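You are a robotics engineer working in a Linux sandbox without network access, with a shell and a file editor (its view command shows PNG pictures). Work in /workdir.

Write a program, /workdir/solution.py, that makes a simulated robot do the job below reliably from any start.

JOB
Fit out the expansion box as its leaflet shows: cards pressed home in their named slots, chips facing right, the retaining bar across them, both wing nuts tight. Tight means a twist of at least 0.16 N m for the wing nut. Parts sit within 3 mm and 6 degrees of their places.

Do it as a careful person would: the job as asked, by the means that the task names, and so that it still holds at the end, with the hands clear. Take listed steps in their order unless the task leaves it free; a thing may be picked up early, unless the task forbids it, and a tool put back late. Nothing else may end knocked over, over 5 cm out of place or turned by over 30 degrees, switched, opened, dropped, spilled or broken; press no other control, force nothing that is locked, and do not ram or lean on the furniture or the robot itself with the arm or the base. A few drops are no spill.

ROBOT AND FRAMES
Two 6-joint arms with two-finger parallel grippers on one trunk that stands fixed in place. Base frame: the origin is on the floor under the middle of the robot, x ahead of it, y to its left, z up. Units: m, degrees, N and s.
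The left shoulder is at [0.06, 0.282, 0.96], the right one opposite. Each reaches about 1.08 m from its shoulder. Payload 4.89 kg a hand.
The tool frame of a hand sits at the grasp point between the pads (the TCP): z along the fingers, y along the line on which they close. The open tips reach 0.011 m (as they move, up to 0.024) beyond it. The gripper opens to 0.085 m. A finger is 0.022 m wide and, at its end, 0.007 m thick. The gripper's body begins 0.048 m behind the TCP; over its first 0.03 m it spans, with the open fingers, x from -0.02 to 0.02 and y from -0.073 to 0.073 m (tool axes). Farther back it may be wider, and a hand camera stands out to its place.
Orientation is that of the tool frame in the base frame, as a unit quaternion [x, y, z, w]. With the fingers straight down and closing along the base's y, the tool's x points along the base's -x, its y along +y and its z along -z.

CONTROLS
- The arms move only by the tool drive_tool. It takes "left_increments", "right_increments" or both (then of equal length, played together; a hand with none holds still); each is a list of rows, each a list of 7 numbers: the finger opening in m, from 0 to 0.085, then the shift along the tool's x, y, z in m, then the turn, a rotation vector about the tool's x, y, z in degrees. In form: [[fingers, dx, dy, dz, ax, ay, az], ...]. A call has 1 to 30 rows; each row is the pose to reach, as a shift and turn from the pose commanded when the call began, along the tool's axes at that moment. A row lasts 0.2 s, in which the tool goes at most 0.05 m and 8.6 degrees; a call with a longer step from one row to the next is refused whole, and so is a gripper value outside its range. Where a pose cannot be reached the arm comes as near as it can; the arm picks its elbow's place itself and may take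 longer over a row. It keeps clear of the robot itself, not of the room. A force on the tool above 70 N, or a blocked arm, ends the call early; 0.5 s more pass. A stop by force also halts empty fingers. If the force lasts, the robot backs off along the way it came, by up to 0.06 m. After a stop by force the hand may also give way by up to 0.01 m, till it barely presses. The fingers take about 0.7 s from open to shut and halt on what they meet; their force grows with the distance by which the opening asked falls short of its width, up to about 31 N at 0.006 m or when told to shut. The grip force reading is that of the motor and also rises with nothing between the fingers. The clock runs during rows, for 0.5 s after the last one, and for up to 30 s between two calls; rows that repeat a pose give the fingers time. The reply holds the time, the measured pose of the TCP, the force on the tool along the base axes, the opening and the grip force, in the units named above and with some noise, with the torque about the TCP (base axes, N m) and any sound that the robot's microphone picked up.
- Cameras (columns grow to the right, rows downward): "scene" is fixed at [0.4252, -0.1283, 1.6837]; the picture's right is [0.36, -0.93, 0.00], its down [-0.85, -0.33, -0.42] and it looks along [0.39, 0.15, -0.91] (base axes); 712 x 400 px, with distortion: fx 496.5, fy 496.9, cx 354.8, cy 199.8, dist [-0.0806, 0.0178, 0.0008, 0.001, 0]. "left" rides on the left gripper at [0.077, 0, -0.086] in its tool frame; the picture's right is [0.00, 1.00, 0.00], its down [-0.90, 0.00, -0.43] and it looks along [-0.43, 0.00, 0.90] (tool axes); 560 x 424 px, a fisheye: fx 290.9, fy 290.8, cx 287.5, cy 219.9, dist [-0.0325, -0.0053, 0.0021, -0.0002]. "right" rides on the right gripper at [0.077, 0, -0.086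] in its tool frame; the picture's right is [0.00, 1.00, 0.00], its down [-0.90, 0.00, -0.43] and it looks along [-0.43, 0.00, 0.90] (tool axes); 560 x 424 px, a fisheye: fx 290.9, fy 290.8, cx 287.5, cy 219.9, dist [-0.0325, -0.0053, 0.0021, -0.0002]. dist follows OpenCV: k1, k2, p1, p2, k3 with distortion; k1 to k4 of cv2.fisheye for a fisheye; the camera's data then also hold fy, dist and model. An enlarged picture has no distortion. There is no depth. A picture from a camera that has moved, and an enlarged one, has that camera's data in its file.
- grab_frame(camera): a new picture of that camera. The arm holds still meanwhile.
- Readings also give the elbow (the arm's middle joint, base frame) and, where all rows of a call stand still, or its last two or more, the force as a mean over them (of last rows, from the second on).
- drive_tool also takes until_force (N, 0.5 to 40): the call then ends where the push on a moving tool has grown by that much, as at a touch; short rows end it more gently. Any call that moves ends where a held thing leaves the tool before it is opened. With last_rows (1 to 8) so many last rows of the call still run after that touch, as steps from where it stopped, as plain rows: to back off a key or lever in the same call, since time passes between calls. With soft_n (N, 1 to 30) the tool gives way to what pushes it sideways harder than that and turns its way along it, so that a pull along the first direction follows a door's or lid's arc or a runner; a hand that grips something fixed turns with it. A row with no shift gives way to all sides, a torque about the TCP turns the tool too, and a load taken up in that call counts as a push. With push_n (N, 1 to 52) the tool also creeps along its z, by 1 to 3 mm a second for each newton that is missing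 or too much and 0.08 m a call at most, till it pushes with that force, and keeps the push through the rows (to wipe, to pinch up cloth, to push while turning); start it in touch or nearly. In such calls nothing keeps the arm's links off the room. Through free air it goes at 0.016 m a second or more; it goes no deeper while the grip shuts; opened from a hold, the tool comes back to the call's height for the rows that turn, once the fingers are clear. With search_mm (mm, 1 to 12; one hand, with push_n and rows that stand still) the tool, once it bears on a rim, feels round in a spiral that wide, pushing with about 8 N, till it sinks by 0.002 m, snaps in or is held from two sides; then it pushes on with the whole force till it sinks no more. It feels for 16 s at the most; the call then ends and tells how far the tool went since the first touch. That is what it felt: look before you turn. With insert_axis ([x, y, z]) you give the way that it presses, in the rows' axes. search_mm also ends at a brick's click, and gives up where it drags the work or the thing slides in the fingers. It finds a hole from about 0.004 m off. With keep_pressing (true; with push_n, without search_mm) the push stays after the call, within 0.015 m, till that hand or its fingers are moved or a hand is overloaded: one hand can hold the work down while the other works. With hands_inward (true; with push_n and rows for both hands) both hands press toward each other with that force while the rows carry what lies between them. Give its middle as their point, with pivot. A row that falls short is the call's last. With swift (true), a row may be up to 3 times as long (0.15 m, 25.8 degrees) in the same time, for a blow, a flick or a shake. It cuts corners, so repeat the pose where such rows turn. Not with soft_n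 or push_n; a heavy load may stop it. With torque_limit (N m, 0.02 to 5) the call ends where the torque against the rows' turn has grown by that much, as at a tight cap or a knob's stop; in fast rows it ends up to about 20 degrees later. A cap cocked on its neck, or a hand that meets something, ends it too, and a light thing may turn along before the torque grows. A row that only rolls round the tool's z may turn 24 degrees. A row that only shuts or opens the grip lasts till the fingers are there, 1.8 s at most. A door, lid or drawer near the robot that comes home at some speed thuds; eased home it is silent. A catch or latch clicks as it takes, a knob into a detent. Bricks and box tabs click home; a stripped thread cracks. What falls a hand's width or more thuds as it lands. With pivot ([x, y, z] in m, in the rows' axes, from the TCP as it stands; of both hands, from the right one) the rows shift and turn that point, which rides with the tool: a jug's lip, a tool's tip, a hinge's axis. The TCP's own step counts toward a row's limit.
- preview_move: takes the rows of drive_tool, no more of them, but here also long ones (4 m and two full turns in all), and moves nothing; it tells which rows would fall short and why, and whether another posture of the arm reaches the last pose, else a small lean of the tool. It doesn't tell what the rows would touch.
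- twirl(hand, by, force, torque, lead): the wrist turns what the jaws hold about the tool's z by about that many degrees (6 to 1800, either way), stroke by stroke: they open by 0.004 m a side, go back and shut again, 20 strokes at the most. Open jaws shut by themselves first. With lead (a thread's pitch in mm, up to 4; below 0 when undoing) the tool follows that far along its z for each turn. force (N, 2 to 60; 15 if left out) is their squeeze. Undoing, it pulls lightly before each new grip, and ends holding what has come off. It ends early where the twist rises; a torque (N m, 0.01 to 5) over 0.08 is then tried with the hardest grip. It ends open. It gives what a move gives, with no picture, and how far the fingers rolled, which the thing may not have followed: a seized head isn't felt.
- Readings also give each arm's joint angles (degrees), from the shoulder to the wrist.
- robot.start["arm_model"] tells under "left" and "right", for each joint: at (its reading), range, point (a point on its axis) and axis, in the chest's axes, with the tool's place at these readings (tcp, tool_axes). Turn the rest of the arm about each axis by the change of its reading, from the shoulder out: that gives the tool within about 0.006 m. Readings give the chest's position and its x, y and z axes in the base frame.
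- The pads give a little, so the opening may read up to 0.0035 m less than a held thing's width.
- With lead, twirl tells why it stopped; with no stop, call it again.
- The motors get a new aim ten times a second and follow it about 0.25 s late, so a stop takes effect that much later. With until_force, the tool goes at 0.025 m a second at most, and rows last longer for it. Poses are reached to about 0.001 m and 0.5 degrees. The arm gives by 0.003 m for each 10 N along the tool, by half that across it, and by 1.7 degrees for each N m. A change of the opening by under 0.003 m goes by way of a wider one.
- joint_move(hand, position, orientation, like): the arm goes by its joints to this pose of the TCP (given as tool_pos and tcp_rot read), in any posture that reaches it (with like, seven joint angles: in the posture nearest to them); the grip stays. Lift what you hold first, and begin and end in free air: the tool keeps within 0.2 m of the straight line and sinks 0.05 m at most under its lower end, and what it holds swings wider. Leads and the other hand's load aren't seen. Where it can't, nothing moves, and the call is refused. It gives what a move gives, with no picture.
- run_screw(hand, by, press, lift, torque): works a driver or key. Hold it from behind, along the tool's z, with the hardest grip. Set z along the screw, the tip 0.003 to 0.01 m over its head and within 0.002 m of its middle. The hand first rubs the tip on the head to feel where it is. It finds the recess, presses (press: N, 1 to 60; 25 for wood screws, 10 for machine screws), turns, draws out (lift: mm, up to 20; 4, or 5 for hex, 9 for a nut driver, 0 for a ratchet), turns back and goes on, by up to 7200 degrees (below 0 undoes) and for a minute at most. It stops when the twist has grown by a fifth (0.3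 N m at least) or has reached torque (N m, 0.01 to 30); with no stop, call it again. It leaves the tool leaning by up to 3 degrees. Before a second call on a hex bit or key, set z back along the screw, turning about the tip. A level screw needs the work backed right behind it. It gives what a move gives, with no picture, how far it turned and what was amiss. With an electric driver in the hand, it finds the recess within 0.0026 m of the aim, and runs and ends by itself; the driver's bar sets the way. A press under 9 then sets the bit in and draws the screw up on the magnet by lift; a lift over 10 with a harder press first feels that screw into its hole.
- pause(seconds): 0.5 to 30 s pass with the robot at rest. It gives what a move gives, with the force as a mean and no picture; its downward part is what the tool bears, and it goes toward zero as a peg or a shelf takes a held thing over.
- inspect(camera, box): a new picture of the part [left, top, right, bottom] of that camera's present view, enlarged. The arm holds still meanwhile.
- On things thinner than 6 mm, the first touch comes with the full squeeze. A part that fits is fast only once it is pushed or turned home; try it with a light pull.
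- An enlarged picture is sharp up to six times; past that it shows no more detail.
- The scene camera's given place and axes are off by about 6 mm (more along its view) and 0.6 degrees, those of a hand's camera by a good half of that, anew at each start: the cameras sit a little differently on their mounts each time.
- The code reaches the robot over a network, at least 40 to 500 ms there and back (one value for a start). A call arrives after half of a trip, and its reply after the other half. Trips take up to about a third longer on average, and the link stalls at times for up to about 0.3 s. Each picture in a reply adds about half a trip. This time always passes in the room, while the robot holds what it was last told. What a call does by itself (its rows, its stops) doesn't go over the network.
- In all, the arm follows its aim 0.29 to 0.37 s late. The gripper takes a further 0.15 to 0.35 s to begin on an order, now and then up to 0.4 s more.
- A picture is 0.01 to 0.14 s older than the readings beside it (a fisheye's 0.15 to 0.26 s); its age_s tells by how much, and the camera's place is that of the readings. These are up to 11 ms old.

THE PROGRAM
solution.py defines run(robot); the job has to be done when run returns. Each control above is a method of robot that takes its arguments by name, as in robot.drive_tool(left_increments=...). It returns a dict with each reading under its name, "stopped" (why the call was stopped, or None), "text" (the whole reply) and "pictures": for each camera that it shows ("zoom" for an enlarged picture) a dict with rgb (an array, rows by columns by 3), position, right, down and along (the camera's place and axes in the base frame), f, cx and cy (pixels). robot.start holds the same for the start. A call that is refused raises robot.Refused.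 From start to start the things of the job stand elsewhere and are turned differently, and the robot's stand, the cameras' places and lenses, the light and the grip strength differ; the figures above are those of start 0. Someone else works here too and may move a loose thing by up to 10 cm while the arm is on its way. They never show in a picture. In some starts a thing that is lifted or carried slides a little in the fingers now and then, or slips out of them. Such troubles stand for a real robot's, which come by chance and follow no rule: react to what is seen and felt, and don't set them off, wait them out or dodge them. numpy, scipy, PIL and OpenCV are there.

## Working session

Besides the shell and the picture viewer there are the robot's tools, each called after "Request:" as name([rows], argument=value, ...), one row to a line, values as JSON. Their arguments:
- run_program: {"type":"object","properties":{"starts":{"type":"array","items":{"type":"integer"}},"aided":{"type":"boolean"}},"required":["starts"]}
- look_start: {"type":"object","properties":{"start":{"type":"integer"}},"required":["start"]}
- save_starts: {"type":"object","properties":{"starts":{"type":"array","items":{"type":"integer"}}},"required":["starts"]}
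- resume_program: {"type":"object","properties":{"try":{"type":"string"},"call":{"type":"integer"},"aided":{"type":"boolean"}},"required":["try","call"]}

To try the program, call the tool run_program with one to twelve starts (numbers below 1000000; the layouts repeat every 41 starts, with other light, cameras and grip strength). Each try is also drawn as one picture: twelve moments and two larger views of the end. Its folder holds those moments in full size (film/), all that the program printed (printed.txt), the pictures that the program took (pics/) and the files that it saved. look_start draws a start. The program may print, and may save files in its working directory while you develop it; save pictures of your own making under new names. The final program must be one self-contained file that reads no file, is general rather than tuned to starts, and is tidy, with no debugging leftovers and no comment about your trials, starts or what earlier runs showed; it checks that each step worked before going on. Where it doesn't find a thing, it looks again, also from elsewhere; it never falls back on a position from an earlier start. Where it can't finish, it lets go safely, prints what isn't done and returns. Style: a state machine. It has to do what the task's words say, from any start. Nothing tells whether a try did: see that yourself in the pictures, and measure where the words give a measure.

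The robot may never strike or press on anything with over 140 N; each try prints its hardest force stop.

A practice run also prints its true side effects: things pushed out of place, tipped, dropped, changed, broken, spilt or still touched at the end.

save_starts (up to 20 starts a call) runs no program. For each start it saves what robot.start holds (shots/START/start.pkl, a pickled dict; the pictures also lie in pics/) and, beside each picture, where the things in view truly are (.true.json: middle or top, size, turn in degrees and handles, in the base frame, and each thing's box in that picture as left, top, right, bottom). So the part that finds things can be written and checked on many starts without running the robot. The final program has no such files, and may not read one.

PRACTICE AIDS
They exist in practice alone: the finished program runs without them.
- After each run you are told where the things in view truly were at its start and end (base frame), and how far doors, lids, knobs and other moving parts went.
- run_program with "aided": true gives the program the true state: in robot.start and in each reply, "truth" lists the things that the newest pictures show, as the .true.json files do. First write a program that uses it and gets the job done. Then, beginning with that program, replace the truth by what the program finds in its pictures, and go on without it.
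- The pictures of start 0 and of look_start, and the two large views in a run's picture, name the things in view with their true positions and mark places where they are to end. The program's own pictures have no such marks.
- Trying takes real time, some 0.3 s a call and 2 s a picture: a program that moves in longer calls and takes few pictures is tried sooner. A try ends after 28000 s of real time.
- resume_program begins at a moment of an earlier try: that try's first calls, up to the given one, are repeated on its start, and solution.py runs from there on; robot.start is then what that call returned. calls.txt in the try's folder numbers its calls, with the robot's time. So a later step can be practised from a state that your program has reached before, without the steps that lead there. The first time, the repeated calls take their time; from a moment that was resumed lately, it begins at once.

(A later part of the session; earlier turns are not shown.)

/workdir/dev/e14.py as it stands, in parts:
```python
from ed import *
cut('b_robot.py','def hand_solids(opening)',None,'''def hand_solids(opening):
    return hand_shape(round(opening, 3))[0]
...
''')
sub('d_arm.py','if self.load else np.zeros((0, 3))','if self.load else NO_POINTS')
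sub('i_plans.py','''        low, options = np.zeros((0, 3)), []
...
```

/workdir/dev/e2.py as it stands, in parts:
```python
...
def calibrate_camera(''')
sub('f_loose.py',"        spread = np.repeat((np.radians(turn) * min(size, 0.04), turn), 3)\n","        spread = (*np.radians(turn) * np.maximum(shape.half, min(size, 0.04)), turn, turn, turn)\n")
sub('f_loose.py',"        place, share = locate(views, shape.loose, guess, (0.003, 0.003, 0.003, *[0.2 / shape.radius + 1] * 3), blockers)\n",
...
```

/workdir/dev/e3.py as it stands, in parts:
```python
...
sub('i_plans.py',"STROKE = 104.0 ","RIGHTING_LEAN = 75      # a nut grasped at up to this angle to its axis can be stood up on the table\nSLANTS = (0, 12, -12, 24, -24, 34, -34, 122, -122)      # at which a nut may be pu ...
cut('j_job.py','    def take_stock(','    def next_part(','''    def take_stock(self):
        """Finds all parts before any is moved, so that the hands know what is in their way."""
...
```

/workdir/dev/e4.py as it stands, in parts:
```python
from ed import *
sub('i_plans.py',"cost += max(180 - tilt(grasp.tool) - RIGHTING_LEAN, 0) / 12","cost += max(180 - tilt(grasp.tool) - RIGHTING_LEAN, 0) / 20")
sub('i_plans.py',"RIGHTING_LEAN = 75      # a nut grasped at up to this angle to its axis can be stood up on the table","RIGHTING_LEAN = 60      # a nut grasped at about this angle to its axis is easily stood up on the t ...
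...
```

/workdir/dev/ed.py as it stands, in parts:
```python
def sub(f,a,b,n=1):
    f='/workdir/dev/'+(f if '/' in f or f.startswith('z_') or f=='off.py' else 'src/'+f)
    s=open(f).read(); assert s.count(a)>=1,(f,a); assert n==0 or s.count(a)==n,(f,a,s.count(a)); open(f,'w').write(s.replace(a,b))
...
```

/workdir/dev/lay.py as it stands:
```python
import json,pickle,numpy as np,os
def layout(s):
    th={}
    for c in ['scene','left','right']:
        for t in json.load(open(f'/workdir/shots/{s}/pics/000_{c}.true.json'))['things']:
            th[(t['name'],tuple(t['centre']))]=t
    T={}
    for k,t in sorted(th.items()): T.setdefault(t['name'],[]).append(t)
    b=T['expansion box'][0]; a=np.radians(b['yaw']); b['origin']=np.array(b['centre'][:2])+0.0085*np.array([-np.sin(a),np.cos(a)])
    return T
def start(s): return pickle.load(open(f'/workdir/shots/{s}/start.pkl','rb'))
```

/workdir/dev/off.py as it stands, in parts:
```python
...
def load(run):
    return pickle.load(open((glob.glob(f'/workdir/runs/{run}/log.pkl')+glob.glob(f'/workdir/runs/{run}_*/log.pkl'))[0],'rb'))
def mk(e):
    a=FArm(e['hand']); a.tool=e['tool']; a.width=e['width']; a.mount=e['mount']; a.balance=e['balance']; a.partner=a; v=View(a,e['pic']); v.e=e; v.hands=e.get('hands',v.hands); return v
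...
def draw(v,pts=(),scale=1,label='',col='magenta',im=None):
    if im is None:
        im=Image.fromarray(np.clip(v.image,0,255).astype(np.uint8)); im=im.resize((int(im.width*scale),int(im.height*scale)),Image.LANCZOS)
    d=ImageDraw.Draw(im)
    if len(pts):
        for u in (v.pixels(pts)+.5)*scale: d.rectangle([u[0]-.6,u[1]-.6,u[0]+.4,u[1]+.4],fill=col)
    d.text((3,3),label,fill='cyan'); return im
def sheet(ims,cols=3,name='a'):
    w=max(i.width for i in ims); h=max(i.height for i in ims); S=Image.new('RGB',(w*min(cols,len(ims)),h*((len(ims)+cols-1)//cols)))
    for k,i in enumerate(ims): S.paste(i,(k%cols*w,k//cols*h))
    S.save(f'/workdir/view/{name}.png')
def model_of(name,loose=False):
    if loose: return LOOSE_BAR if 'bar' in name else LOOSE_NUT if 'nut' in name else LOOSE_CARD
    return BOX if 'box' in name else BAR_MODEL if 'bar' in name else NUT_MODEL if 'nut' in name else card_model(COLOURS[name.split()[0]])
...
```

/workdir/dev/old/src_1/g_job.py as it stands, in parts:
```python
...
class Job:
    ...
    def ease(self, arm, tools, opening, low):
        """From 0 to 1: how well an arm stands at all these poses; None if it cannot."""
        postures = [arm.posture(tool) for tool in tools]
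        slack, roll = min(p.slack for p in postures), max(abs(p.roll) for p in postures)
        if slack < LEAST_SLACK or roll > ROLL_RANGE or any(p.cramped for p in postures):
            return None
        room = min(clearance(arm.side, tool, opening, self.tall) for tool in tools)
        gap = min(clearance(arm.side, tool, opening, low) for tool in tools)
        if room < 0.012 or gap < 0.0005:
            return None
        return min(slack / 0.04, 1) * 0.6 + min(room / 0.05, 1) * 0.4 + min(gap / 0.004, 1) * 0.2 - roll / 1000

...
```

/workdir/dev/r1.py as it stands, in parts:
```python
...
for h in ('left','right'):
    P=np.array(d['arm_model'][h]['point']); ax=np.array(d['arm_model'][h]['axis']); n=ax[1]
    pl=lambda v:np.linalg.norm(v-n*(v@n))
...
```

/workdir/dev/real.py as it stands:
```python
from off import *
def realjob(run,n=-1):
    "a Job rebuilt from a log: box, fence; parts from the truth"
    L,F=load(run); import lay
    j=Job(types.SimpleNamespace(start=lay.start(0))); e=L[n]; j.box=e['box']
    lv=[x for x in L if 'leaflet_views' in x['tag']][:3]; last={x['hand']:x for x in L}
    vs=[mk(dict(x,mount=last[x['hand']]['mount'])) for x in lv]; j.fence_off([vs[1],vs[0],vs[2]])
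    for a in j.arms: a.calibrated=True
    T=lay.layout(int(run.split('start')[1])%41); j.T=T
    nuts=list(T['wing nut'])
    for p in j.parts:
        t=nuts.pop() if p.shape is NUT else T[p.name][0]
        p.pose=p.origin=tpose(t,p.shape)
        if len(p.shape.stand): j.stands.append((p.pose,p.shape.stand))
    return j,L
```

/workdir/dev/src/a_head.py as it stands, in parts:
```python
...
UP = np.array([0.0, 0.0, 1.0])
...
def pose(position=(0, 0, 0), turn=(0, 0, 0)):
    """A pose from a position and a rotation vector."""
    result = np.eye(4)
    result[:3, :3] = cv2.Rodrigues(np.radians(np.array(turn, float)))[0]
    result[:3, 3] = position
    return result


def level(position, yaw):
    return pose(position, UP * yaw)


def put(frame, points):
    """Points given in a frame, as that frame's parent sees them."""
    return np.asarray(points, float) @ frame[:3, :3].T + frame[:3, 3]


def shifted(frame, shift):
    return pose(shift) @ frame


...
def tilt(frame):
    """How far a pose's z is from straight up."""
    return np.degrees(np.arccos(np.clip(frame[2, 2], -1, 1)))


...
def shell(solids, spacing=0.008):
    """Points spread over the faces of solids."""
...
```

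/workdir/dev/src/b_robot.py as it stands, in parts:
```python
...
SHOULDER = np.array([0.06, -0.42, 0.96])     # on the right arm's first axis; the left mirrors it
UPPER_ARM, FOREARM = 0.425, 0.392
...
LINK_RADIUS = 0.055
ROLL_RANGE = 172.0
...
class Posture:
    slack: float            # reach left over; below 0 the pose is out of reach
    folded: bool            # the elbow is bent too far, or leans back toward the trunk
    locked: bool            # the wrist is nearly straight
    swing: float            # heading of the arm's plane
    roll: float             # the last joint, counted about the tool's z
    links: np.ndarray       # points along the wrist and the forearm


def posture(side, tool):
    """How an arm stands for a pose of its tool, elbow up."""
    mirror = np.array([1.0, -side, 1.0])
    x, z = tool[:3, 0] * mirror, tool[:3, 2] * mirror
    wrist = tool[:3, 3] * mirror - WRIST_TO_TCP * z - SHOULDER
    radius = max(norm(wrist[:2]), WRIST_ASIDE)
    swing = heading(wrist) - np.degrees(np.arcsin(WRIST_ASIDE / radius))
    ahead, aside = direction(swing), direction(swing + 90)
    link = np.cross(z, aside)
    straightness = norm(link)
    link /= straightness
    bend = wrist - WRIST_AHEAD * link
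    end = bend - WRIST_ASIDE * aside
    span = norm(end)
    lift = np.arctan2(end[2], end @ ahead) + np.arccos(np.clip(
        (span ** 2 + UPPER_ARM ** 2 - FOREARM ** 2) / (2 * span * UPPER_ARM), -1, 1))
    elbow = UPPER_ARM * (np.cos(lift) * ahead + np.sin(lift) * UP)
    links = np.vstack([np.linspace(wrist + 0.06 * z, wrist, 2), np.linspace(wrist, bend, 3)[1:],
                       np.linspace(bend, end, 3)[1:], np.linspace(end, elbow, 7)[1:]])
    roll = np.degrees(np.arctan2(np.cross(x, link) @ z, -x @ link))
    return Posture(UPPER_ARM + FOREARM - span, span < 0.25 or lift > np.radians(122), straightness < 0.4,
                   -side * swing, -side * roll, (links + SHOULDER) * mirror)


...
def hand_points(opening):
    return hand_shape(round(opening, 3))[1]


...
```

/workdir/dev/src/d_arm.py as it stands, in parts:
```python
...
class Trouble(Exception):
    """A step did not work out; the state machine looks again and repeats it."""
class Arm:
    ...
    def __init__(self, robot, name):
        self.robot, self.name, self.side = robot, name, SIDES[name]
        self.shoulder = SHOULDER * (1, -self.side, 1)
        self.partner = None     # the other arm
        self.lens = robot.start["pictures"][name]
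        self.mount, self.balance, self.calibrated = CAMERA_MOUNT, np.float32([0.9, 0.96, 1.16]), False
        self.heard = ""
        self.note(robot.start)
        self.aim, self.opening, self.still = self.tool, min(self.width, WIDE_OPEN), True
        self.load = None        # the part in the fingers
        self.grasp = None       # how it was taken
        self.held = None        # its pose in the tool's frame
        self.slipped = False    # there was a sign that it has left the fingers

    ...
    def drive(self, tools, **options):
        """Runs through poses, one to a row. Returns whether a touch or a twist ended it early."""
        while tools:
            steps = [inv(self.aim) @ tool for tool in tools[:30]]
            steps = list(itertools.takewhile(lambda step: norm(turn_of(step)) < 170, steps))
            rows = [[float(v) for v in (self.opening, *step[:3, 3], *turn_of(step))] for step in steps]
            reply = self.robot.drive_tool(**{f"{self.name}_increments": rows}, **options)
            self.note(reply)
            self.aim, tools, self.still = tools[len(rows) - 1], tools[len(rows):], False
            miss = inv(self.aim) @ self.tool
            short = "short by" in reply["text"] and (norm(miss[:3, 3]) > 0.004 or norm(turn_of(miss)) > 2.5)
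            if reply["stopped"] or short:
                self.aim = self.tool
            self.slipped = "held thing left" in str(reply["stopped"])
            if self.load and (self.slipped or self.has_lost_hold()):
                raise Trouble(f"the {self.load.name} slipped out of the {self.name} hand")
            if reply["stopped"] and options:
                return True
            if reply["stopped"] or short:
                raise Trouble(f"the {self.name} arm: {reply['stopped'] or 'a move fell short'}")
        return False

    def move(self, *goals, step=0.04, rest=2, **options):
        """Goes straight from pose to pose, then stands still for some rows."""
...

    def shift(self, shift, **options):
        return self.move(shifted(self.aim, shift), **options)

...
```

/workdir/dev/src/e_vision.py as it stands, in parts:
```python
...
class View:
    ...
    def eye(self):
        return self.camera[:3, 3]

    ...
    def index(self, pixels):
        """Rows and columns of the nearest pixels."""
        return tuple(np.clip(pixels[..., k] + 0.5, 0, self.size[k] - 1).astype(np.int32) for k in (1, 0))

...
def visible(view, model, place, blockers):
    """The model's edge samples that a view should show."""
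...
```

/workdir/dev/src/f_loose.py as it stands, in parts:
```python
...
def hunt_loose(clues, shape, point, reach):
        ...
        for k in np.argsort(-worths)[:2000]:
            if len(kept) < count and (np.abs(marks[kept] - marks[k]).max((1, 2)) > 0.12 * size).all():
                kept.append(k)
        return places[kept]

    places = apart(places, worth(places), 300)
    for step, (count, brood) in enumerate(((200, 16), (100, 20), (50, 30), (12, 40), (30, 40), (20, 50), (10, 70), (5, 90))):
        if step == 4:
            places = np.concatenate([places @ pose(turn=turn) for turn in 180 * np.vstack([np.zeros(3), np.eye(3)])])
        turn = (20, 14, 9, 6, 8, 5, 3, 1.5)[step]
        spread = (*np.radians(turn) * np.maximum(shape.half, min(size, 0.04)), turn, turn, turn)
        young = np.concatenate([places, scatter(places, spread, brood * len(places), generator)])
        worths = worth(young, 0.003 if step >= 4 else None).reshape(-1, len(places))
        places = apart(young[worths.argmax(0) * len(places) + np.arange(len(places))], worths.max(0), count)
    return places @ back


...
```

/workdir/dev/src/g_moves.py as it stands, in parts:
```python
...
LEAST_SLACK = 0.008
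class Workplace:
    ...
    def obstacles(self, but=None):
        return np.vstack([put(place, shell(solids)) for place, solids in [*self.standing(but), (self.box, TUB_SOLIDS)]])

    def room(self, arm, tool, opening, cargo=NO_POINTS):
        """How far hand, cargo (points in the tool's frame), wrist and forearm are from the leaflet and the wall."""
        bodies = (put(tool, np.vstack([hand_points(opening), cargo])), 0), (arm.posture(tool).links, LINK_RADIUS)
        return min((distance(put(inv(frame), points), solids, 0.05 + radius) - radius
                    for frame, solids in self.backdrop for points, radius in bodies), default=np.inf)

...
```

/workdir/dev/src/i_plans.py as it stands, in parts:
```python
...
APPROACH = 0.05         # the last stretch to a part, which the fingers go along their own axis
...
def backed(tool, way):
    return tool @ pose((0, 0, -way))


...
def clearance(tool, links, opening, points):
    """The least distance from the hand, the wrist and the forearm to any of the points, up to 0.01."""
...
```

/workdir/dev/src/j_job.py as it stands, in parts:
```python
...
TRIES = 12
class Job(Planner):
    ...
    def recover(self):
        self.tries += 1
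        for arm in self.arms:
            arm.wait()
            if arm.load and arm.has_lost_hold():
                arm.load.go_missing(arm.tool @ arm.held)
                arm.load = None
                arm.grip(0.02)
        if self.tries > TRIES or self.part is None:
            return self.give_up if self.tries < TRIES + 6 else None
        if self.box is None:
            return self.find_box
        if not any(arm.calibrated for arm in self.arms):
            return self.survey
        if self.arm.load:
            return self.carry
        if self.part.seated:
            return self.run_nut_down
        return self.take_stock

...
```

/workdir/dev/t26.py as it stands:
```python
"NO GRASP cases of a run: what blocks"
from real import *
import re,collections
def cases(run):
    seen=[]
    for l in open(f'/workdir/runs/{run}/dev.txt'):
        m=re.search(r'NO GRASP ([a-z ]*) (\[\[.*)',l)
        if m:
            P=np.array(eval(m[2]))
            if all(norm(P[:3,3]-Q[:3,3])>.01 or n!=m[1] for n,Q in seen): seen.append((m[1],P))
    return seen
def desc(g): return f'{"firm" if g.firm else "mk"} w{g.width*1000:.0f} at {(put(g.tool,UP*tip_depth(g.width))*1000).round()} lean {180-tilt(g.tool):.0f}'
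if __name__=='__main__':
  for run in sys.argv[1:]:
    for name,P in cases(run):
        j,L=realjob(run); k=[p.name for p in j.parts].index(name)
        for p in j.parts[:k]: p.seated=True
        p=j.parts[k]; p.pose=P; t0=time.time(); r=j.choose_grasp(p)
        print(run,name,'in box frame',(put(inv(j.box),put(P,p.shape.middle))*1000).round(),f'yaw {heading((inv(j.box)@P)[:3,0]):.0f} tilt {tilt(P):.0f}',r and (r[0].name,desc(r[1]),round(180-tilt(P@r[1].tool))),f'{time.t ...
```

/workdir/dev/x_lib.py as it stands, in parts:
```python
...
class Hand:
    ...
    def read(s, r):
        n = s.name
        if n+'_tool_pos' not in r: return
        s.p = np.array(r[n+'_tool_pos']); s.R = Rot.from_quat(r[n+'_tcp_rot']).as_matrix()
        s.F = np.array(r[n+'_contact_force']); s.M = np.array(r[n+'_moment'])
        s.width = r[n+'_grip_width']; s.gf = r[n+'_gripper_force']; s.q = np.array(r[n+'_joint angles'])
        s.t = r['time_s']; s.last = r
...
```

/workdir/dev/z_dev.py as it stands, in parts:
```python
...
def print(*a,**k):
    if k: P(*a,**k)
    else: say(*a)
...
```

```bash
cd /workdir/dev; python3 t26.py 037_start13 037_start17 037_start2 037_start3 037_start4 037_start9; cat sv.py
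```

```text
037_start13 sound card in box frame [33.  5. 31.] yaw -149 tilt 90 None 5s
037_start17 video card in box frame [61. 51. 67.] yaw -90 tilt 120 None 3s
037_start2 video card in box frame [156.  27.  28.] yaw 177 tilt 60 None 2s
037_start3 memory card in box frame [305. 128.  15.] yaw -80 tilt 97 None 0s
037_start3 video card in box frame [173. -15.  22.] yaw 11 tilt 111 None 0s
037_start3 sound card in box frame [175.  70.  21.] yaw -80 tilt 95 None 0s
037_start3 printer card in box frame [165. -37.  19.] yaw 35 tilt 100 None 0s
037_start4 video card in box frame [ 1. -4. 44.] yaw -91 tilt 91 None 4s
037_start9 disk card in box frame [ 54. 105.   4.] yaw -86 tilt 85 None 0s
"sv.py run v12 f30 ... : views, or fits drawn on their last view"
from off import *
L,F=load(sys.argv[1]); ims=[]; sc=float(os.environ.get('S',.75))
for a in sys.argv[2:]:
    if a[0]=='v': e=L[int(a[1:])]; ims.append(draw(mk(e),(),sc,a+' '+'/'.join(e['tag'][-3:-1])))
    else:
        f=F[int(a[1:])]; v=mk(L[f['views'][-1]]); v.arm.mount=f['mount']; m=model_of(f['name'],f.get('loose'))
        ims.append(draw(v,put(f['place'],visible(v,m,f['place'],f['blockers'])[:,0]),sc,f"{a} {f['name']} {f['share']:.2f}"))
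sheet(ims,int(os.environ.get('C',3)))
```

```bash
cd /workdir/dev; cat > mv.py <<'EOF'
"mv.py RUN:v12 RUN:f30 ... : views from several runs"
from off import *
ims=[]; sc=float(os.environ.get('S',.7)); cache_={}
for arg in sys.argv[1:]:
    run,a=arg.split(':')
    if run not in cache_: cache_.clear(); cache_[run]=load(run)
    L,F=cache_[run]
    if a[0]=='v': e=L[int(a[1:])]; ims.append(draw(mk(e),(),sc,arg))
    else:
        f=F[int(a[1:])]; v=mk(L[f['views'][-1]]); v.arm.mount=f['mount']; m=model_of(f['name'],f.get('loose'))
        ims.append(draw(v,put(f['place'],visible(v,m,f['place'],f['blockers'])[:,0]),sc,f"{arg} {f['share']:.2f}"))
sheet(ims,int(os.environ.get('C',3)))
EOF
S=0.65 C=3 python3 mv.py 037_start13:v78 037_start17:v59 037_start2:v109 037_start3:v38 037_start3:v43 037_start3:v48 037_start4:v65 037_start9:v128 037_start2:v46
```

```text
(no output)
```

View /workdir/view/a.png

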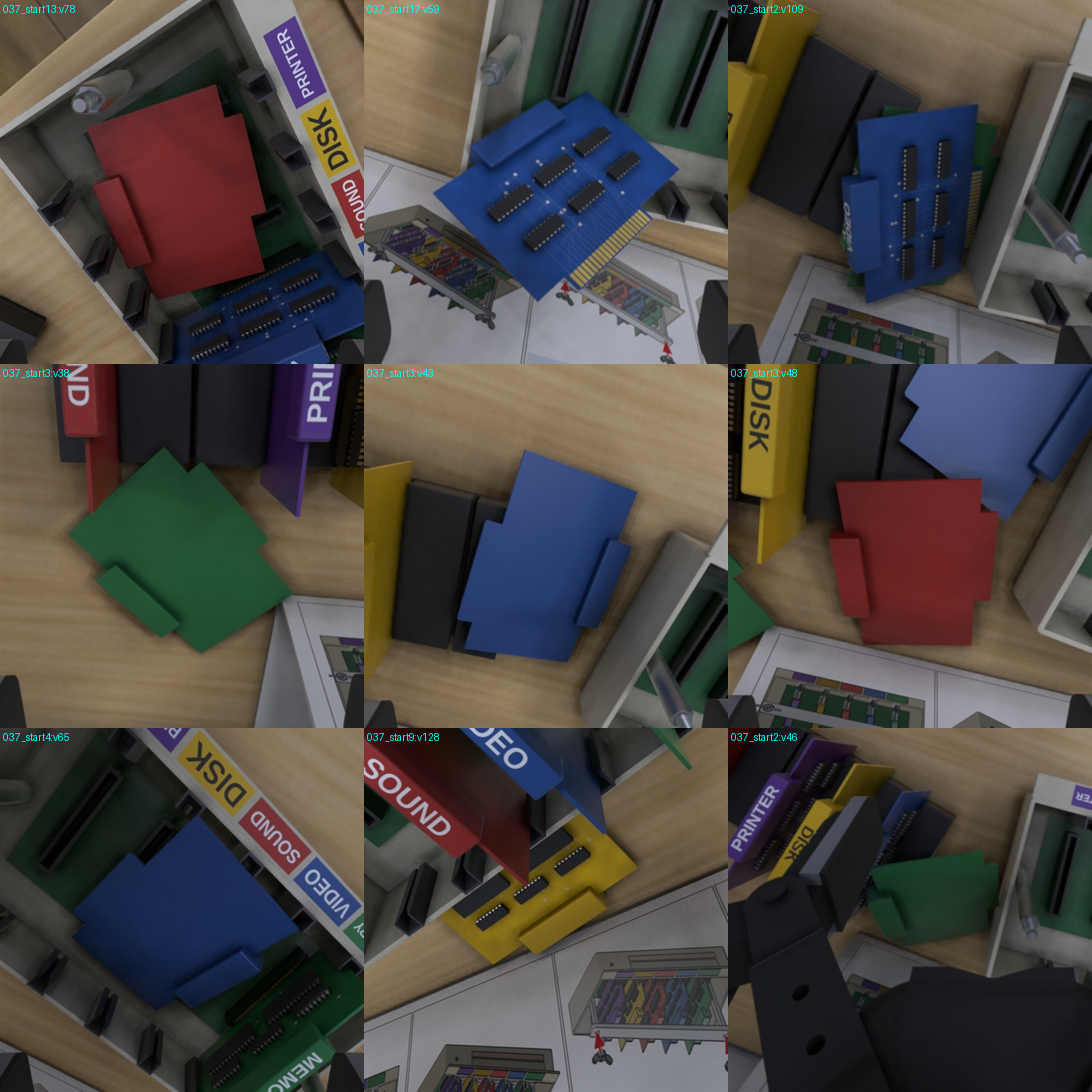

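```bash
cd /workdir/dev; cat > t28.py <<'EOF'
"why NO GRASP"
from t26 import *
def why(j,arm,tools,opening,low):
    ps=[arm.posture(t) for t in tools]
    if min(p.slack for p in ps)<LEAST_SLACK: return 'reach'
    if max(abs(p.roll) for p in ps)>ROLL_RANGE: return 'roll'
    if any(p.folded for p in ps): return 'folded'
    if any(p.locked for p in ps): return 'locked'
    for k,(t,p) in enumerate(zip(tools,ps)):
        if put(t,hand_points(opening))[:,2].min()+.002-j.table<.0005: return f'table{k}'
        if p.links[:,2].min()-LINK_RADIUS-.02-j.table<.0005: return 'linktable'
        if j.room(arm,t,opening)<.003: return f'room{k}'
        if clearance(t,p.links,opening,low)<.0005: return f'low{k}'
    return 'ok'
for run in sys.argv[1:]:
    for name,P in cases(run):
        j,L=realjob(run); k=[p.name for p in j.parts].index(name)
        for p in j.parts[:k]: p.seated=True
        p=j.parts[k]; p.pose=P; low=j.obstacles(but=p); around=np.vstack([low,put(P,shell(p.shape.solids))]); C=collections.Counter()
        for g in p.shape.grasps+p.shape.makeshifts:
            t=P@g.tool
            if 180-tilt(t)>65: continue
            rs=[]
            for arm in j.arms:
                r=why(j,arm,[t,backed(t,.02),shifted(t,UP*p.shape.lift)],g.opening,low)
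                if r=='ok': s=backed(t,APPROACH); r='start-'+why(j,arm,[s,shifted(s,UP*.03)],g.opening,around)
                rs.append(r)
            C[(round(g.width*1000),rs[1] if rs[1]!='reach' else rs[0])]+=1
        print(run,name,P[:3,3]); print('  ',sorted(C.items()))
EOF
python3 t28.py 037_start3 037_start13 037_start4 037_start9 037_start17
```

```text
037_start3 memory card [ 0.9303 -0.3624  0.7488]
   [((16, 'reach'), 20), ((53, 'reach'), 28), ((53, 'room0'), 2)]
037_start3 video card [ 0.775  -0.1458  0.746 ]
   [((16, 'low0'), 20), ((53, 'low0'), 18), ((53, 'table0'), 4)]
037_start3 sound card [ 0.8698 -0.2386  0.7572]
   [((16, 'reach'), 20), ((53, 'reach'), 30)]
037_start3 printer card [ 0.767  -0.1352  0.7508]
   [((16, 'low0'), 20), ((53, 'low0'), 19), ((53, 'table0'), 11)]
037_start13 sound card [0.4574 0.4497 0.7703]
   [((16, 'low0'), 10), ((16, 'roll'), 10), ((53, 'low0'), 34), ((53, 'table0'), 2)]
037_start4 video card [0.7478 0.0456 0.7831]
   [((4, 'linktable'), 8), ((4, 'low0'), 212), ((4, 'table0'), 4), ((12, 'linktable'), 16), ((12, 'low0'), 96), ((16, 'low0'), 2), ((16, 'reach'), 16), ((16, 'roll'), 2), ((53, 'low0'), 13), ((53, 'reach'), 12), ((53, 'room0'), 10), ((53, 'table0'), 1)]
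037_start9 disk card [ 0.9256 -0.1321  0.7471]
   [((16, 'room0'), 20), ((53, 'reach'), 22), ((53, 'roll'), 7), ((53, 'room0'), 7)]
037_start17 video card [ 0.4724 -0.6286  0.7853]
   [((4, 'room0'), 852), ((12, 'room0'), 182), ((16, 'folded'), 20), ((53, 'folded'), 14)]
```

```bash
cd /workdir/runs/037_start17; grep -n "out of reach" dev.txt | cut -c1-420 | sed -n '1p;2p;5p'; tail -32 calls.txt | cut -c1-150
```

```text
34:572s c314 left hand out of reach, approached as far as the arm can: row 10 (row 10: the arm would meet the other arm; short by 0.014 m and 6.0 degrees) [64.8, 67.1, 0.0, 31.9, 134.6, 130.2, -96.3] [-101.1, -1.2, 0.0, 92.7, 70.8, 75.8, -147.4]
38:578s c317 left hand out of reach, approached as far as the arm can: row 1 (row 1: the arm would meet the other arm; short by 0.018 m and 7.0 degrees) [64.8, 67.1, 0.0, 31.9, 134.7, 130.1, -96.4] [-101.1, -1.2, 0.0, 92.7, 70.8, 75.8, -147.4]
49:594s c326 left hand out of reach, approached as far as the arm can: row 1 (row 1: the arm would meet the other arm; short by 0.033 m and 0.0 degrees) [64.8, 67.1, 0.0, 31.9, 134.7, 130.1, -96.4] [-101.1, -1.2, 0.0, 92.7, 70.8, 75.8, -147.4]
309 552.8 s drive_tool
310 554.1 s drive_tool
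311 556.2 s drive_tool
312 563.0 s drive_tool
313 564.9 s drive_tool
314 571.5 s drive_tool
315 572.5 s pause
316 573.6 s pause
317 578.2 s drive_tool
318 579.2 s pause
319 580.5 s pause
320 584.6 s drive_tool
321 585.7 s pause
322 586.8 s pause
323 590.9 s drive_tool
324 592.0 s pause
325 593.0 s pause
326 594.0 s drive_tool
327 595.1 s pause
328 596.2 s pause
329 597.1 s drive_tool
330 598.2 s pause
331 599.3 s pause
332 600.2 s drive_tool
333 601.3 s pause
334 602.3 s pause
335 603.3 s drive_tool
336 604.4 s pause
337 605.5 s pause
338 606.4 s drive_tool
339 607.5 s pause
340 608.5 s pause
```

View /workdir/runs/037_start17/film.png

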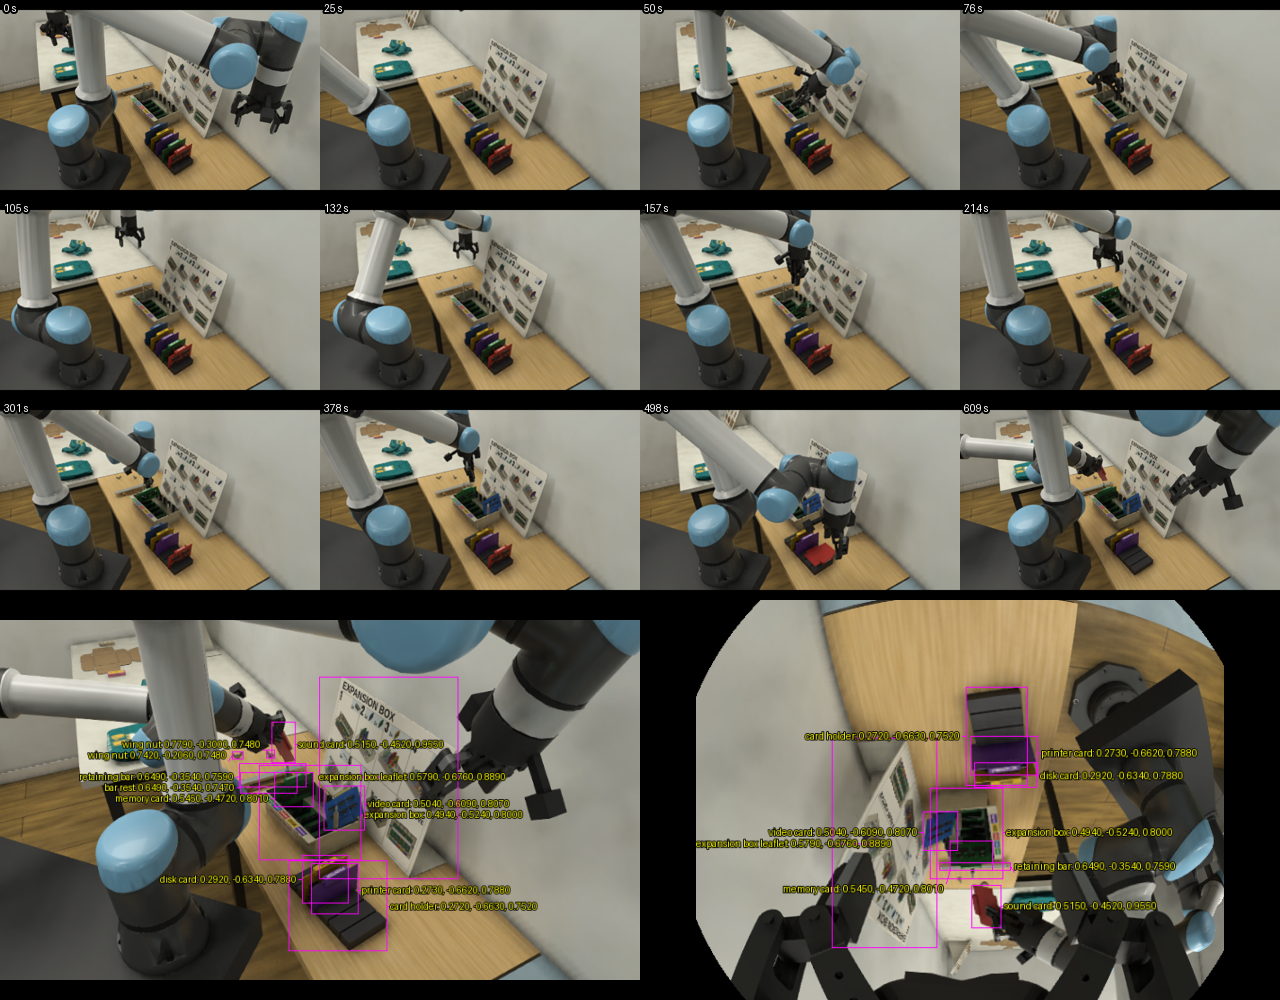

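```bash
cd /workdir/dev; cat > t29.py <<'EOF'
from off import *
import lay
M=lay.start(0)['arm_model']
def fk(name,q):
    m=M[name]; T=np.eye(4); pts=[]
    for jn,a in zip(m['joints'],q):
        p=np.array(jn['point']); ax=np.array(jn['axis']); pts.append(put(T,p)+(0,0,.96))
        T=T@pose(p,ax*(a-jn['at']))@pose(-p)
    t=pose(m['tcp']); t[:3,:3]=np.array(m['tool_axes']).T
    return pose((0,0,.96))@T@t,np.array(pts)
print({k:(v if k!='joints' else v[:2]) for k,v in M['left'].items()})
t,p=fk('left',[64.8, 67.1, 0.0, 31.9, 134.6, 130.2, -96.3]); print(t,p)
t2,p2=fk('right',[-101.1, -1.2, 0.0, 92.7, 70.8, 75.8, -147.4]); print(p2)
L=posture(1,t).links; print(L, norm((L-SHOULDER)[:,:2],axis=1))
EOF
python3 t29.py
```

```text
{'at': [-0.11, 7.41, 0.0, 98.04, 105.47, 89.98, -0.1], 'range': [[-170.0, 170.0], [-95.0, 112.0], [0.0, 0.0], [2.0, 164.0], [-66.0, 273.0], [-170.0, 170.0], [-175.0, 175.0]], 'point': [[0.06, 0.42, 0.0], [0.0603, 0.282, 0.0], [0.0603, 0.282, 0.0], [0.1148, 0.4131, 0.4215], [0.4927, 0.4138, 0.317], [0.4929, 0.2868, 0.317], [0.5929, 0.287, 0.217]], 'axis': [[0.0, 0.0, -1.0], [-0.0019, 1.0, 0.0], [0.0, 0.0, 0.0], [-0.0019, 1.0, 0.0], [0.0019, -1.0, 0.0], [1.0, 0.0019, 0.0003], [-0.0003, 0.0003, 1.0]], 'slides': [False, False, False, False, False, False, False], 'tcp': [0.593, 0.2869, 0.075], 'tool_axes': [[-1.0, -0.0002, -0.0003], [-0.0002, 1.0, -0.0003], [0.0003, -0.0003, -1.0]]}Traceback (most recent call last):
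  File "/workdir/dev/t29.py", line 12, in <module>
    t,p=fk('left',[64.8, 67.1, 0.0, 31.9, 134.6, 130.2, -96.3]); print(t,p)
        ~~^^^^^^^^^^^^^^^^^^^^^^^^^^^^^^^^^^^^^^^^^^^^^^^^^^^^^
  File "/workdir/dev/t29.py", line 6, in fk
    for jn,a in zip(m['joints'],q):
                    ~^^^^^^^^^^
KeyError: 'joints'
```

```bash
cd /workdir/dev; python3 - <<'EOF'
s=open('t29.py').read()
s=s.replace("for jn,a in zip(m['joints'],q):","for jn,a in zip([dict(point=p,axis=x,at=t) for p,x,t in zip(m['point'],m['axis'],m['at'])],q):").replace("print({k:","({k:")
open('t29.py','w').write(s)
EOF
python3 t29.py
```

```text
[[ 0.5659  0.2859  0.7734  0.4921]
 [ 0.5804 -0.8043 -0.1274 -0.4461]
 [ 0.5856  0.521  -0.621   0.9719]
 [ 0.      0.      0.      1.    ]] [[ 0.06    0.42    0.96  ]
 [-0.0649  0.3612  0.96  ]
 [-0.0649  0.3612  0.96  ]
 [ 0.2204  0.0627  1.1255]
 [ 0.3852 -0.2877  1.0641]
 [ 0.2703 -0.3417  1.064 ]
 [ 0.3823 -0.428   1.0601]]
[[ 0.06   -0.42    0.96  ]
 [ 0.1954 -0.4466  0.96  ]
 [ 0.1954 -0.4466  0.96  ]
 [ 0.0686 -0.4126  1.3849]
 [-0.0069 -0.7971  1.3746]
 [ 0.1177 -0.8216  1.3746]
 [ 0.1304 -0.8845  1.2486]]
[[ 0.3513 -0.4229  1.0849]
 [ 0.3049 -0.4152  1.1222]
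 [ 0.2876 -0.3784  1.0931]
 [ 0.2703 -0.3417  1.064 ]
 [ 0.3309 -0.3131  1.064 ]
 [ 0.3915 -0.2846  1.064 ]
 [ 0.3641 -0.2262  1.0742]
 [ 0.3366 -0.1678  1.0844]
 [ 0.3091 -0.1094  1.0946]
 [ 0.2816 -0.0511  1.1049]
 [ 0.2542  0.0073  1.1151]
 [ 0.2267  0.0657  1.1253]] [0.2913 0.245  0.2314 0.2244 0.2912 0.3581 0.3606 0.3743 0.3981 0.4304 0.4694 0.5135]
```

```bash
cd /workdir/dev; sed -n 4,30p ../runs/037_start2/dev.txt | cut -c1-200; cat > t30.py <<'EOF'
from off import *
L,F=load(sys.argv[1])
for k in range(int(sys.argv[2]),int(sys.argv[3])): print(k,L[k]['clock'],L[k]['tag'][-4:],L[k]['hand'],L[k]['tool'][:3,3])
EOF
python3 t30.py 037_start2 41 56
```

```text
211s c141 LOOSE fit30 v38-40 memory card share 0.97 at [ 794.8 -307.7  769.6] err [-0.4  0.3  0.2] yaw -0.2 tilt 3.1/3 27s
249s c157 TROUBLE carry DROPPED on purpose
265s c171 LOOSE fit39 v43-45 memory card share 0.40 at [ 824.4 -159.7  756.2] err [-10.0   1.4  12.6] yaw 9.2 tilt 58.7/83 18s
286s c177 LOOSE fit47 v43-47 memory card share 0.35 at [ 807.4 -148.4  793.4] err [ -2.4 -13.8  14.6] yaw 3.6 tilt 57.9/83 23s
312s c180 fit48 v48 search/examine_card/read_card right memory card share 0.30 moved [-0.4 -0.1 -0.0] [ 1.5 -0.5 -0.2] err [-42.4   5.6   5.3] yaw -12.6 tilt 1.6/83
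316s c183 fit49 v49 search/examine_card/read_card right memory card share 0.38 moved [-0.8  0.7  1.3] [-1.8 -0.2 -0.1] err [-14.2 -17.4   7.1] yaw -6.3 tilt 1.8/83
332s c195 LOOSE fit57 v51-53 memory card share 0.37 at [ 833.2 -142.6  744.3] err [-10.8   1.4  10.8] yaw 6.9 tilt 56.5/83 28s
355s c201 LOOSE fit65 v51-55 memory card share 0.33 at [ 806.5 -148.3  791.6] err [ -4.8 -15.4  11.3] yaw 1.7 tilt 52.2/83 41s
383s c204 fit66 v56 search/examine_card/read_card right memory card share 0.32 moved [-0.7 -0.9  2.2] [-0.2 -3.2 -0.3] err [-37.4 -10.6   8.4] yaw -5.7 tilt 3.2/83
413s c219 NOT FOUND memory card [{'name': 'memory card', 'centre': [0.818, -0.153, 0.782], 'size': [0.012, 0.11, 0.086], 'yaw': -145.0, 'tilt': 83, 'foot_top_z': [0.735, 0.829]}]
436s c232 LOOSE fit74 v62-64 memory card share 0.31 at [ 823.2 -172.0  760.9] err [  4.3  -3.9 -11.5] yaw 16.0 tilt 61.7/83 14s
452s c235 fit75 v65 search/examine_card/read_card right memory card share 0.29 moved [-0.7 -7.1 -0.8] [ 0.1 -3.1 -5.8] err [-36.2  -2.1   4.6] yaw -17.2 tilt 3.1/83
456s c238 fit76 v66 search/examine_card/read_card right memory card share 0.28 moved [ 2.9 -2.6  1.7] [-0.4  2.1 -3.8] err [-26.8   3.1   8.3] yaw -8.3 tilt 2.2/83
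472s c250 LOOSE fit84 v68-70 memory card share 0.34 at [ 832.8 -142.1  744.4] err [-7.2 -5.7 12.5] yaw 11.8 tilt 57.0/83 33s
516s c265 NOT FOUND memory card [{'name': 'memory card', 'centre': [0.818, -0.153, 0.782], 'size': [0.012, 0.11, 0.086], 'yaw': -145.0, 'tilt': 83, 'foot_top_z': [0.735, 0.829]}]
516s c265 TROUBLE find_part the memory card is not to be found
519s c267 give_up memory card left
519s c267 SKIPPED memory card
527s c271 fit85 v75 _run_code/pick/measure right video card share 0.69 moved [-5.4  0.1 -0.1] [-0.0 -0.1 -1.1] err [-0.3 -1.9 -0.3] yaw -1.4 tilt 1.3/3
542s c282 take False width 21.3/12.0 [ 0.1  0.2 -0.1]
542s c282 TROUBLE pick the video card was not gripped
559s c297 LOOSE fit93 v77-79 video card share 0.97 at [ 808.7 -198.6  769.4] err [-0.5 -0.1  0.5] yaw -0.2 tilt 3.2/3 14s
586s c309 LOOSE fit101 v81-83 disk card share 1.04 at [ 805.6 -232.5  769.3] err [-0.3  0.1  0.4] yaw -0.3 tilt 1.7/2 15s
616s c318 take False width 22.1/12.0 [ 0.2 -0.2 -0.4]
616s c318 TROUBLE pick the video card was not gripped
636s c333 LOOSE fit110 v86-88 video card share 0.92 at [ 808.2 -197.8  770.1] err [-0.3 -0.4  0.6] yaw -0.1 tilt 2.9/3 12s
661s c345 LOOSE fit118 v90-92 disk card share 1.05 at [ 805.4 -233.0  769.4] err [-0.4  0.2  0.2] yaw -0.2 tilt 1.8/2 9s
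41 [230.5, 144] ['_run_code', 'pick', 'measure', 'view'] right [ 0.7791 -0.3145  0.8838]
42 [254.3, 162] ['find', 'search', 'search', 'view'] right [ 0.7504 -0.1302  1.0053]
43 [258.1, 165] ['search', 'search', 'examine_fallen', 'view'] right [ 0.8262 -0.1592  0.9121]
44 [261.1, 168] ['search', 'search', 'examine_fallen', 'view'] right [ 0.7973 -0.074   0.9117]
45 [264.9, 171] ['search', 'search', 'examine_fallen', 'view'] right [ 0.8426 -0.2471  0.9119]
46 [282.1, 174] ['search', 'search', 'examine_fallen', 'view'] right [ 0.7366 -0.1381  0.9161]
47 [286.3, 177] ['search', 'search', 'examine_fallen', 'view'] right [ 0.778  -0.2008  0.9264]
48 [312.4, 180] ['search', 'examine_card', 'face_view', 'view'] right [ 0.775  -0.153   0.9334]
49 [316.3, 183] ['search', 'examine_card', 'face_view', 'view'] right [ 0.7966 -0.1695  0.9338]
50 [320.6, 186] ['find', 'search', 'search', 'view'] right [ 0.7454 -0.2758  1.0051]
51 [324.9, 189] ['search', 'search', 'examine_fallen', 'view'] right [ 0.8288 -0.1439  0.9113]
52 [328.1, 192] ['search', 'search', 'examine_fallen', 'view'] right [ 0.8043 -0.0574  0.9131]
53 [331.6, 195] ['search', 'search', 'examine_fallen', 'view'] right [ 0.8371 -0.2336  0.9118]
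54 [350.5, 198] ['search', 'search', 'examine_fallen', 'view'] right [ 0.7352 -0.1374  0.9162]
55 [354.6, 201] ['search', 'search', 'examine_fallen', 'view'] right [ 0.7786 -0.2024  0.9252]
```

```bash
cd /workdir/dev; S=0.65 C=3 python3 mv.py 037_start2:v42 037_start2:v43 037_start2:v44 037_start2:v45 037_start2:f39 037_start2:f47; cat t23.py
```

```text
"redo loose fits: run fit..."
from real import *
for a in sys.argv[2:]:
    L,F=load(sys.argv[1]); f=F[int(a)]; j,_=realjob(sys.argv[1],f['views'][-1]); k=5 if 'bar' in f['name'] else 6 if 'nut' in f['name'] else list(COLOURS).index(f['name'].split()[0])
    for p in j.parts[:k]: p.seated=True
    p=j.parts[k]; p.pose=None; vs=[mk(L[n]) for n in f['views']]; t0=time.time()
    share,P=locate_loose([j.clue(v,p) for v in vs],p.shape,f['guess'][:3,3],j.blockers(p),j.table)
    t=min(tr(L[f['views'][-1]],f['name']),key=lambda t:norm(t['centre']-P[:3,3]))
    print(a,f'{f["share"]:.2f} -> {share:.2f}',((put(P,p.shape.middle)-t['centre'])*1000).round(1),f'tilt {tilt(P):.0f}/{t["tilt"]} {time.time()-t0:.0f}s',flush=True)
```

View /workdir/view/a.png

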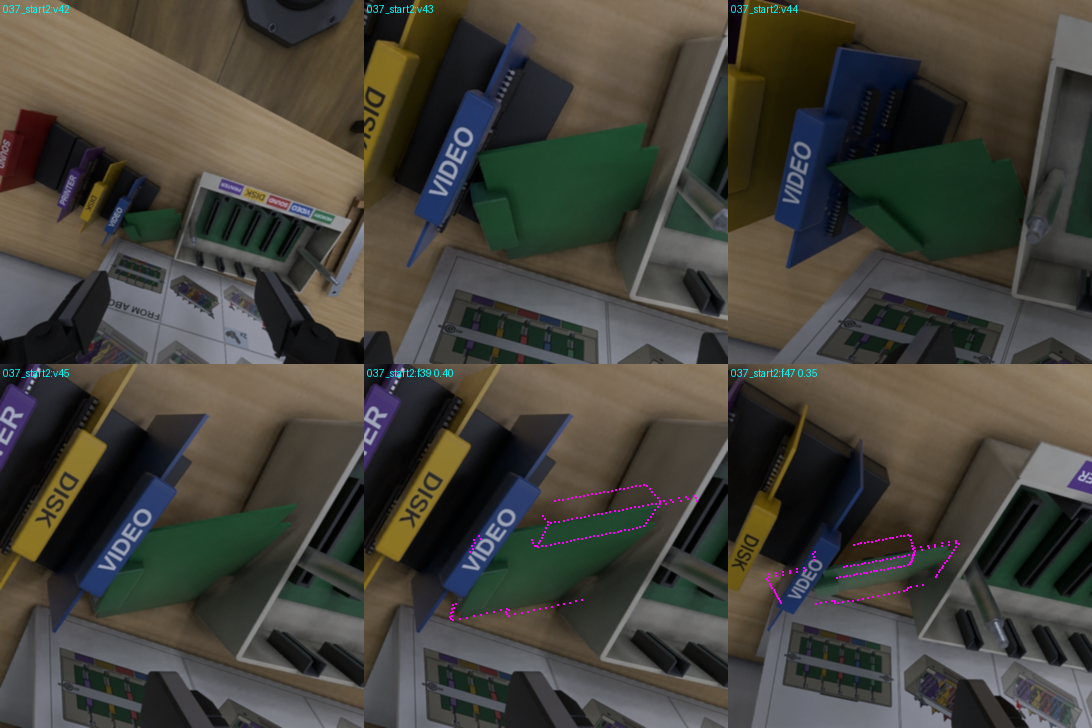

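```bash
cd /workdir/dev; python3 - <<'EOF'
from ed import *
sub('f_loose.py',"""            places = np.concatenate([places @ pose(turn=turn) for turn in 180 * np.vstack([np.zeros(3), np.eye(3)])])
""","""            places = np.concatenate([places @ pose(turn=(roll, 0, 0)) @ level((0, 0, 0), yaw)
                                     for roll in (0, 90, 180, 270) for yaw in (0, 180)])
""")
sub('b_robot.py',"    locked: bool            # the wrist is nearly straight\n","    cramped: bool           # the wrist is nearly straight, or close to the other arm's shoulder\n")
sub('b_robot.py',"""    return Posture(UPPER_ARM + FOREARM - span, span < 0.25 or lift > np.radians(122), straightness < 0.4,
""","""    cramped = straightness < 0.4 or norm(links[:, :2] + (0, 2 * SHOULDER[1]), axis=1).min() < 0.31
    return Posture(UPPER_ARM + FOREARM - span, span < 0.25 or lift > np.radians(122), cramped,
""")
sub('i_plans.py','p.locked','p.cramped')
sub('./t28.py','p.locked','p.cramped')
sub('d_arm.py',"""        self.load = None        # the part""","""        self.trail = []         # the way back, after a move that was barred
        self.load = None        # the part""")
sub('d_arm.py',"""            self.aim, tools, self.still = tools[len(rows) - 1], tools[len(rows):], False
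""","""            way, tools = [self.aim, *tools[:len(rows)]], tools[len(rows):]
            self.aim, self.still = way[-1], False
""")
sub('d_arm.py',"""            if reply["stopped"] or short:
                raise Trouble(""","""            if reply["stopped"] or short:
                self.trail = way[np.argmin([norm(tool - self.tool) for tool in way])::-1][:4]
                raise Trouble(""")
sub('d_arm.py',"""    def shift(self, shift, **options):""","""    def back_off(self):
        trail, self.trail = self.trail, []
        if trail:
            self.move(*trail, step=0.02)

    def shift(self, shift, **options):""")
sub('j_job.py',"""            return self.give_up if self.tries < TRIES + 6 else None
""","""            return self.give_up if self.tries < TRIES + 6 else None
""")
EOF
grep -n "def recover" -A22 src/j_job.py; python3 t23.py 037_start2 39 47 57 65 74 84 30 144
```

```text
330:    def recover(self):
331-        self.tries += 1
332-        for arm in self.arms:
333-            arm.wait()
334-            if arm.load and arm.has_lost_hold():
335-                arm.load.go_missing(arm.tool @ arm.held)
336-                arm.load = None
337-                arm.grip(0.02)
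338-        if self.tries > TRIES or self.part is None:
339-            return self.give_up if self.tries < TRIES + 6 else None
340-        if self.box is None:
341-            return self.find_box
342-        if not any(arm.calibrated for arm in self.arms):
343-            return self.survey
344-        if self.arm.load:
345-            return self.carry
346-        if self.part.seated:
347-            return self.run_nut_down
348-        return self.take_stock
349-
350-    def give_up(self):
351-        """Puts down what is still in a hand, as near as can be to where it came from."""
352-        for arm in self.arms:
39 0.40 -> 0.77 [-1.3 -0.5  1.9] tilt 84/83 12s
47 0.35 -> 0.77 [-0.2 -0.4  0.7] tilt 83/83 19s
57 0.37 -> 0.76 [-0.9 -0.6  1.3] tilt 84/83 11s
65 0.33 -> 0.79 [-0.1 -0.4  0.5] tilt 83/83 23s
74 0.31 -> 0.81 [-0.8 -0.5  1.2] tilt 84/83 11s
84 0.34 -> 0.81 [-0.1 -0.4  0.6] tilt 83/83 11s
30 0.97 -> 0.98 [-0.4  0.3  0.1] tilt 3/3 13s
144 0.90 -> 0.91 [-0.4  0.3  0.5] tilt 63/63 13s
```

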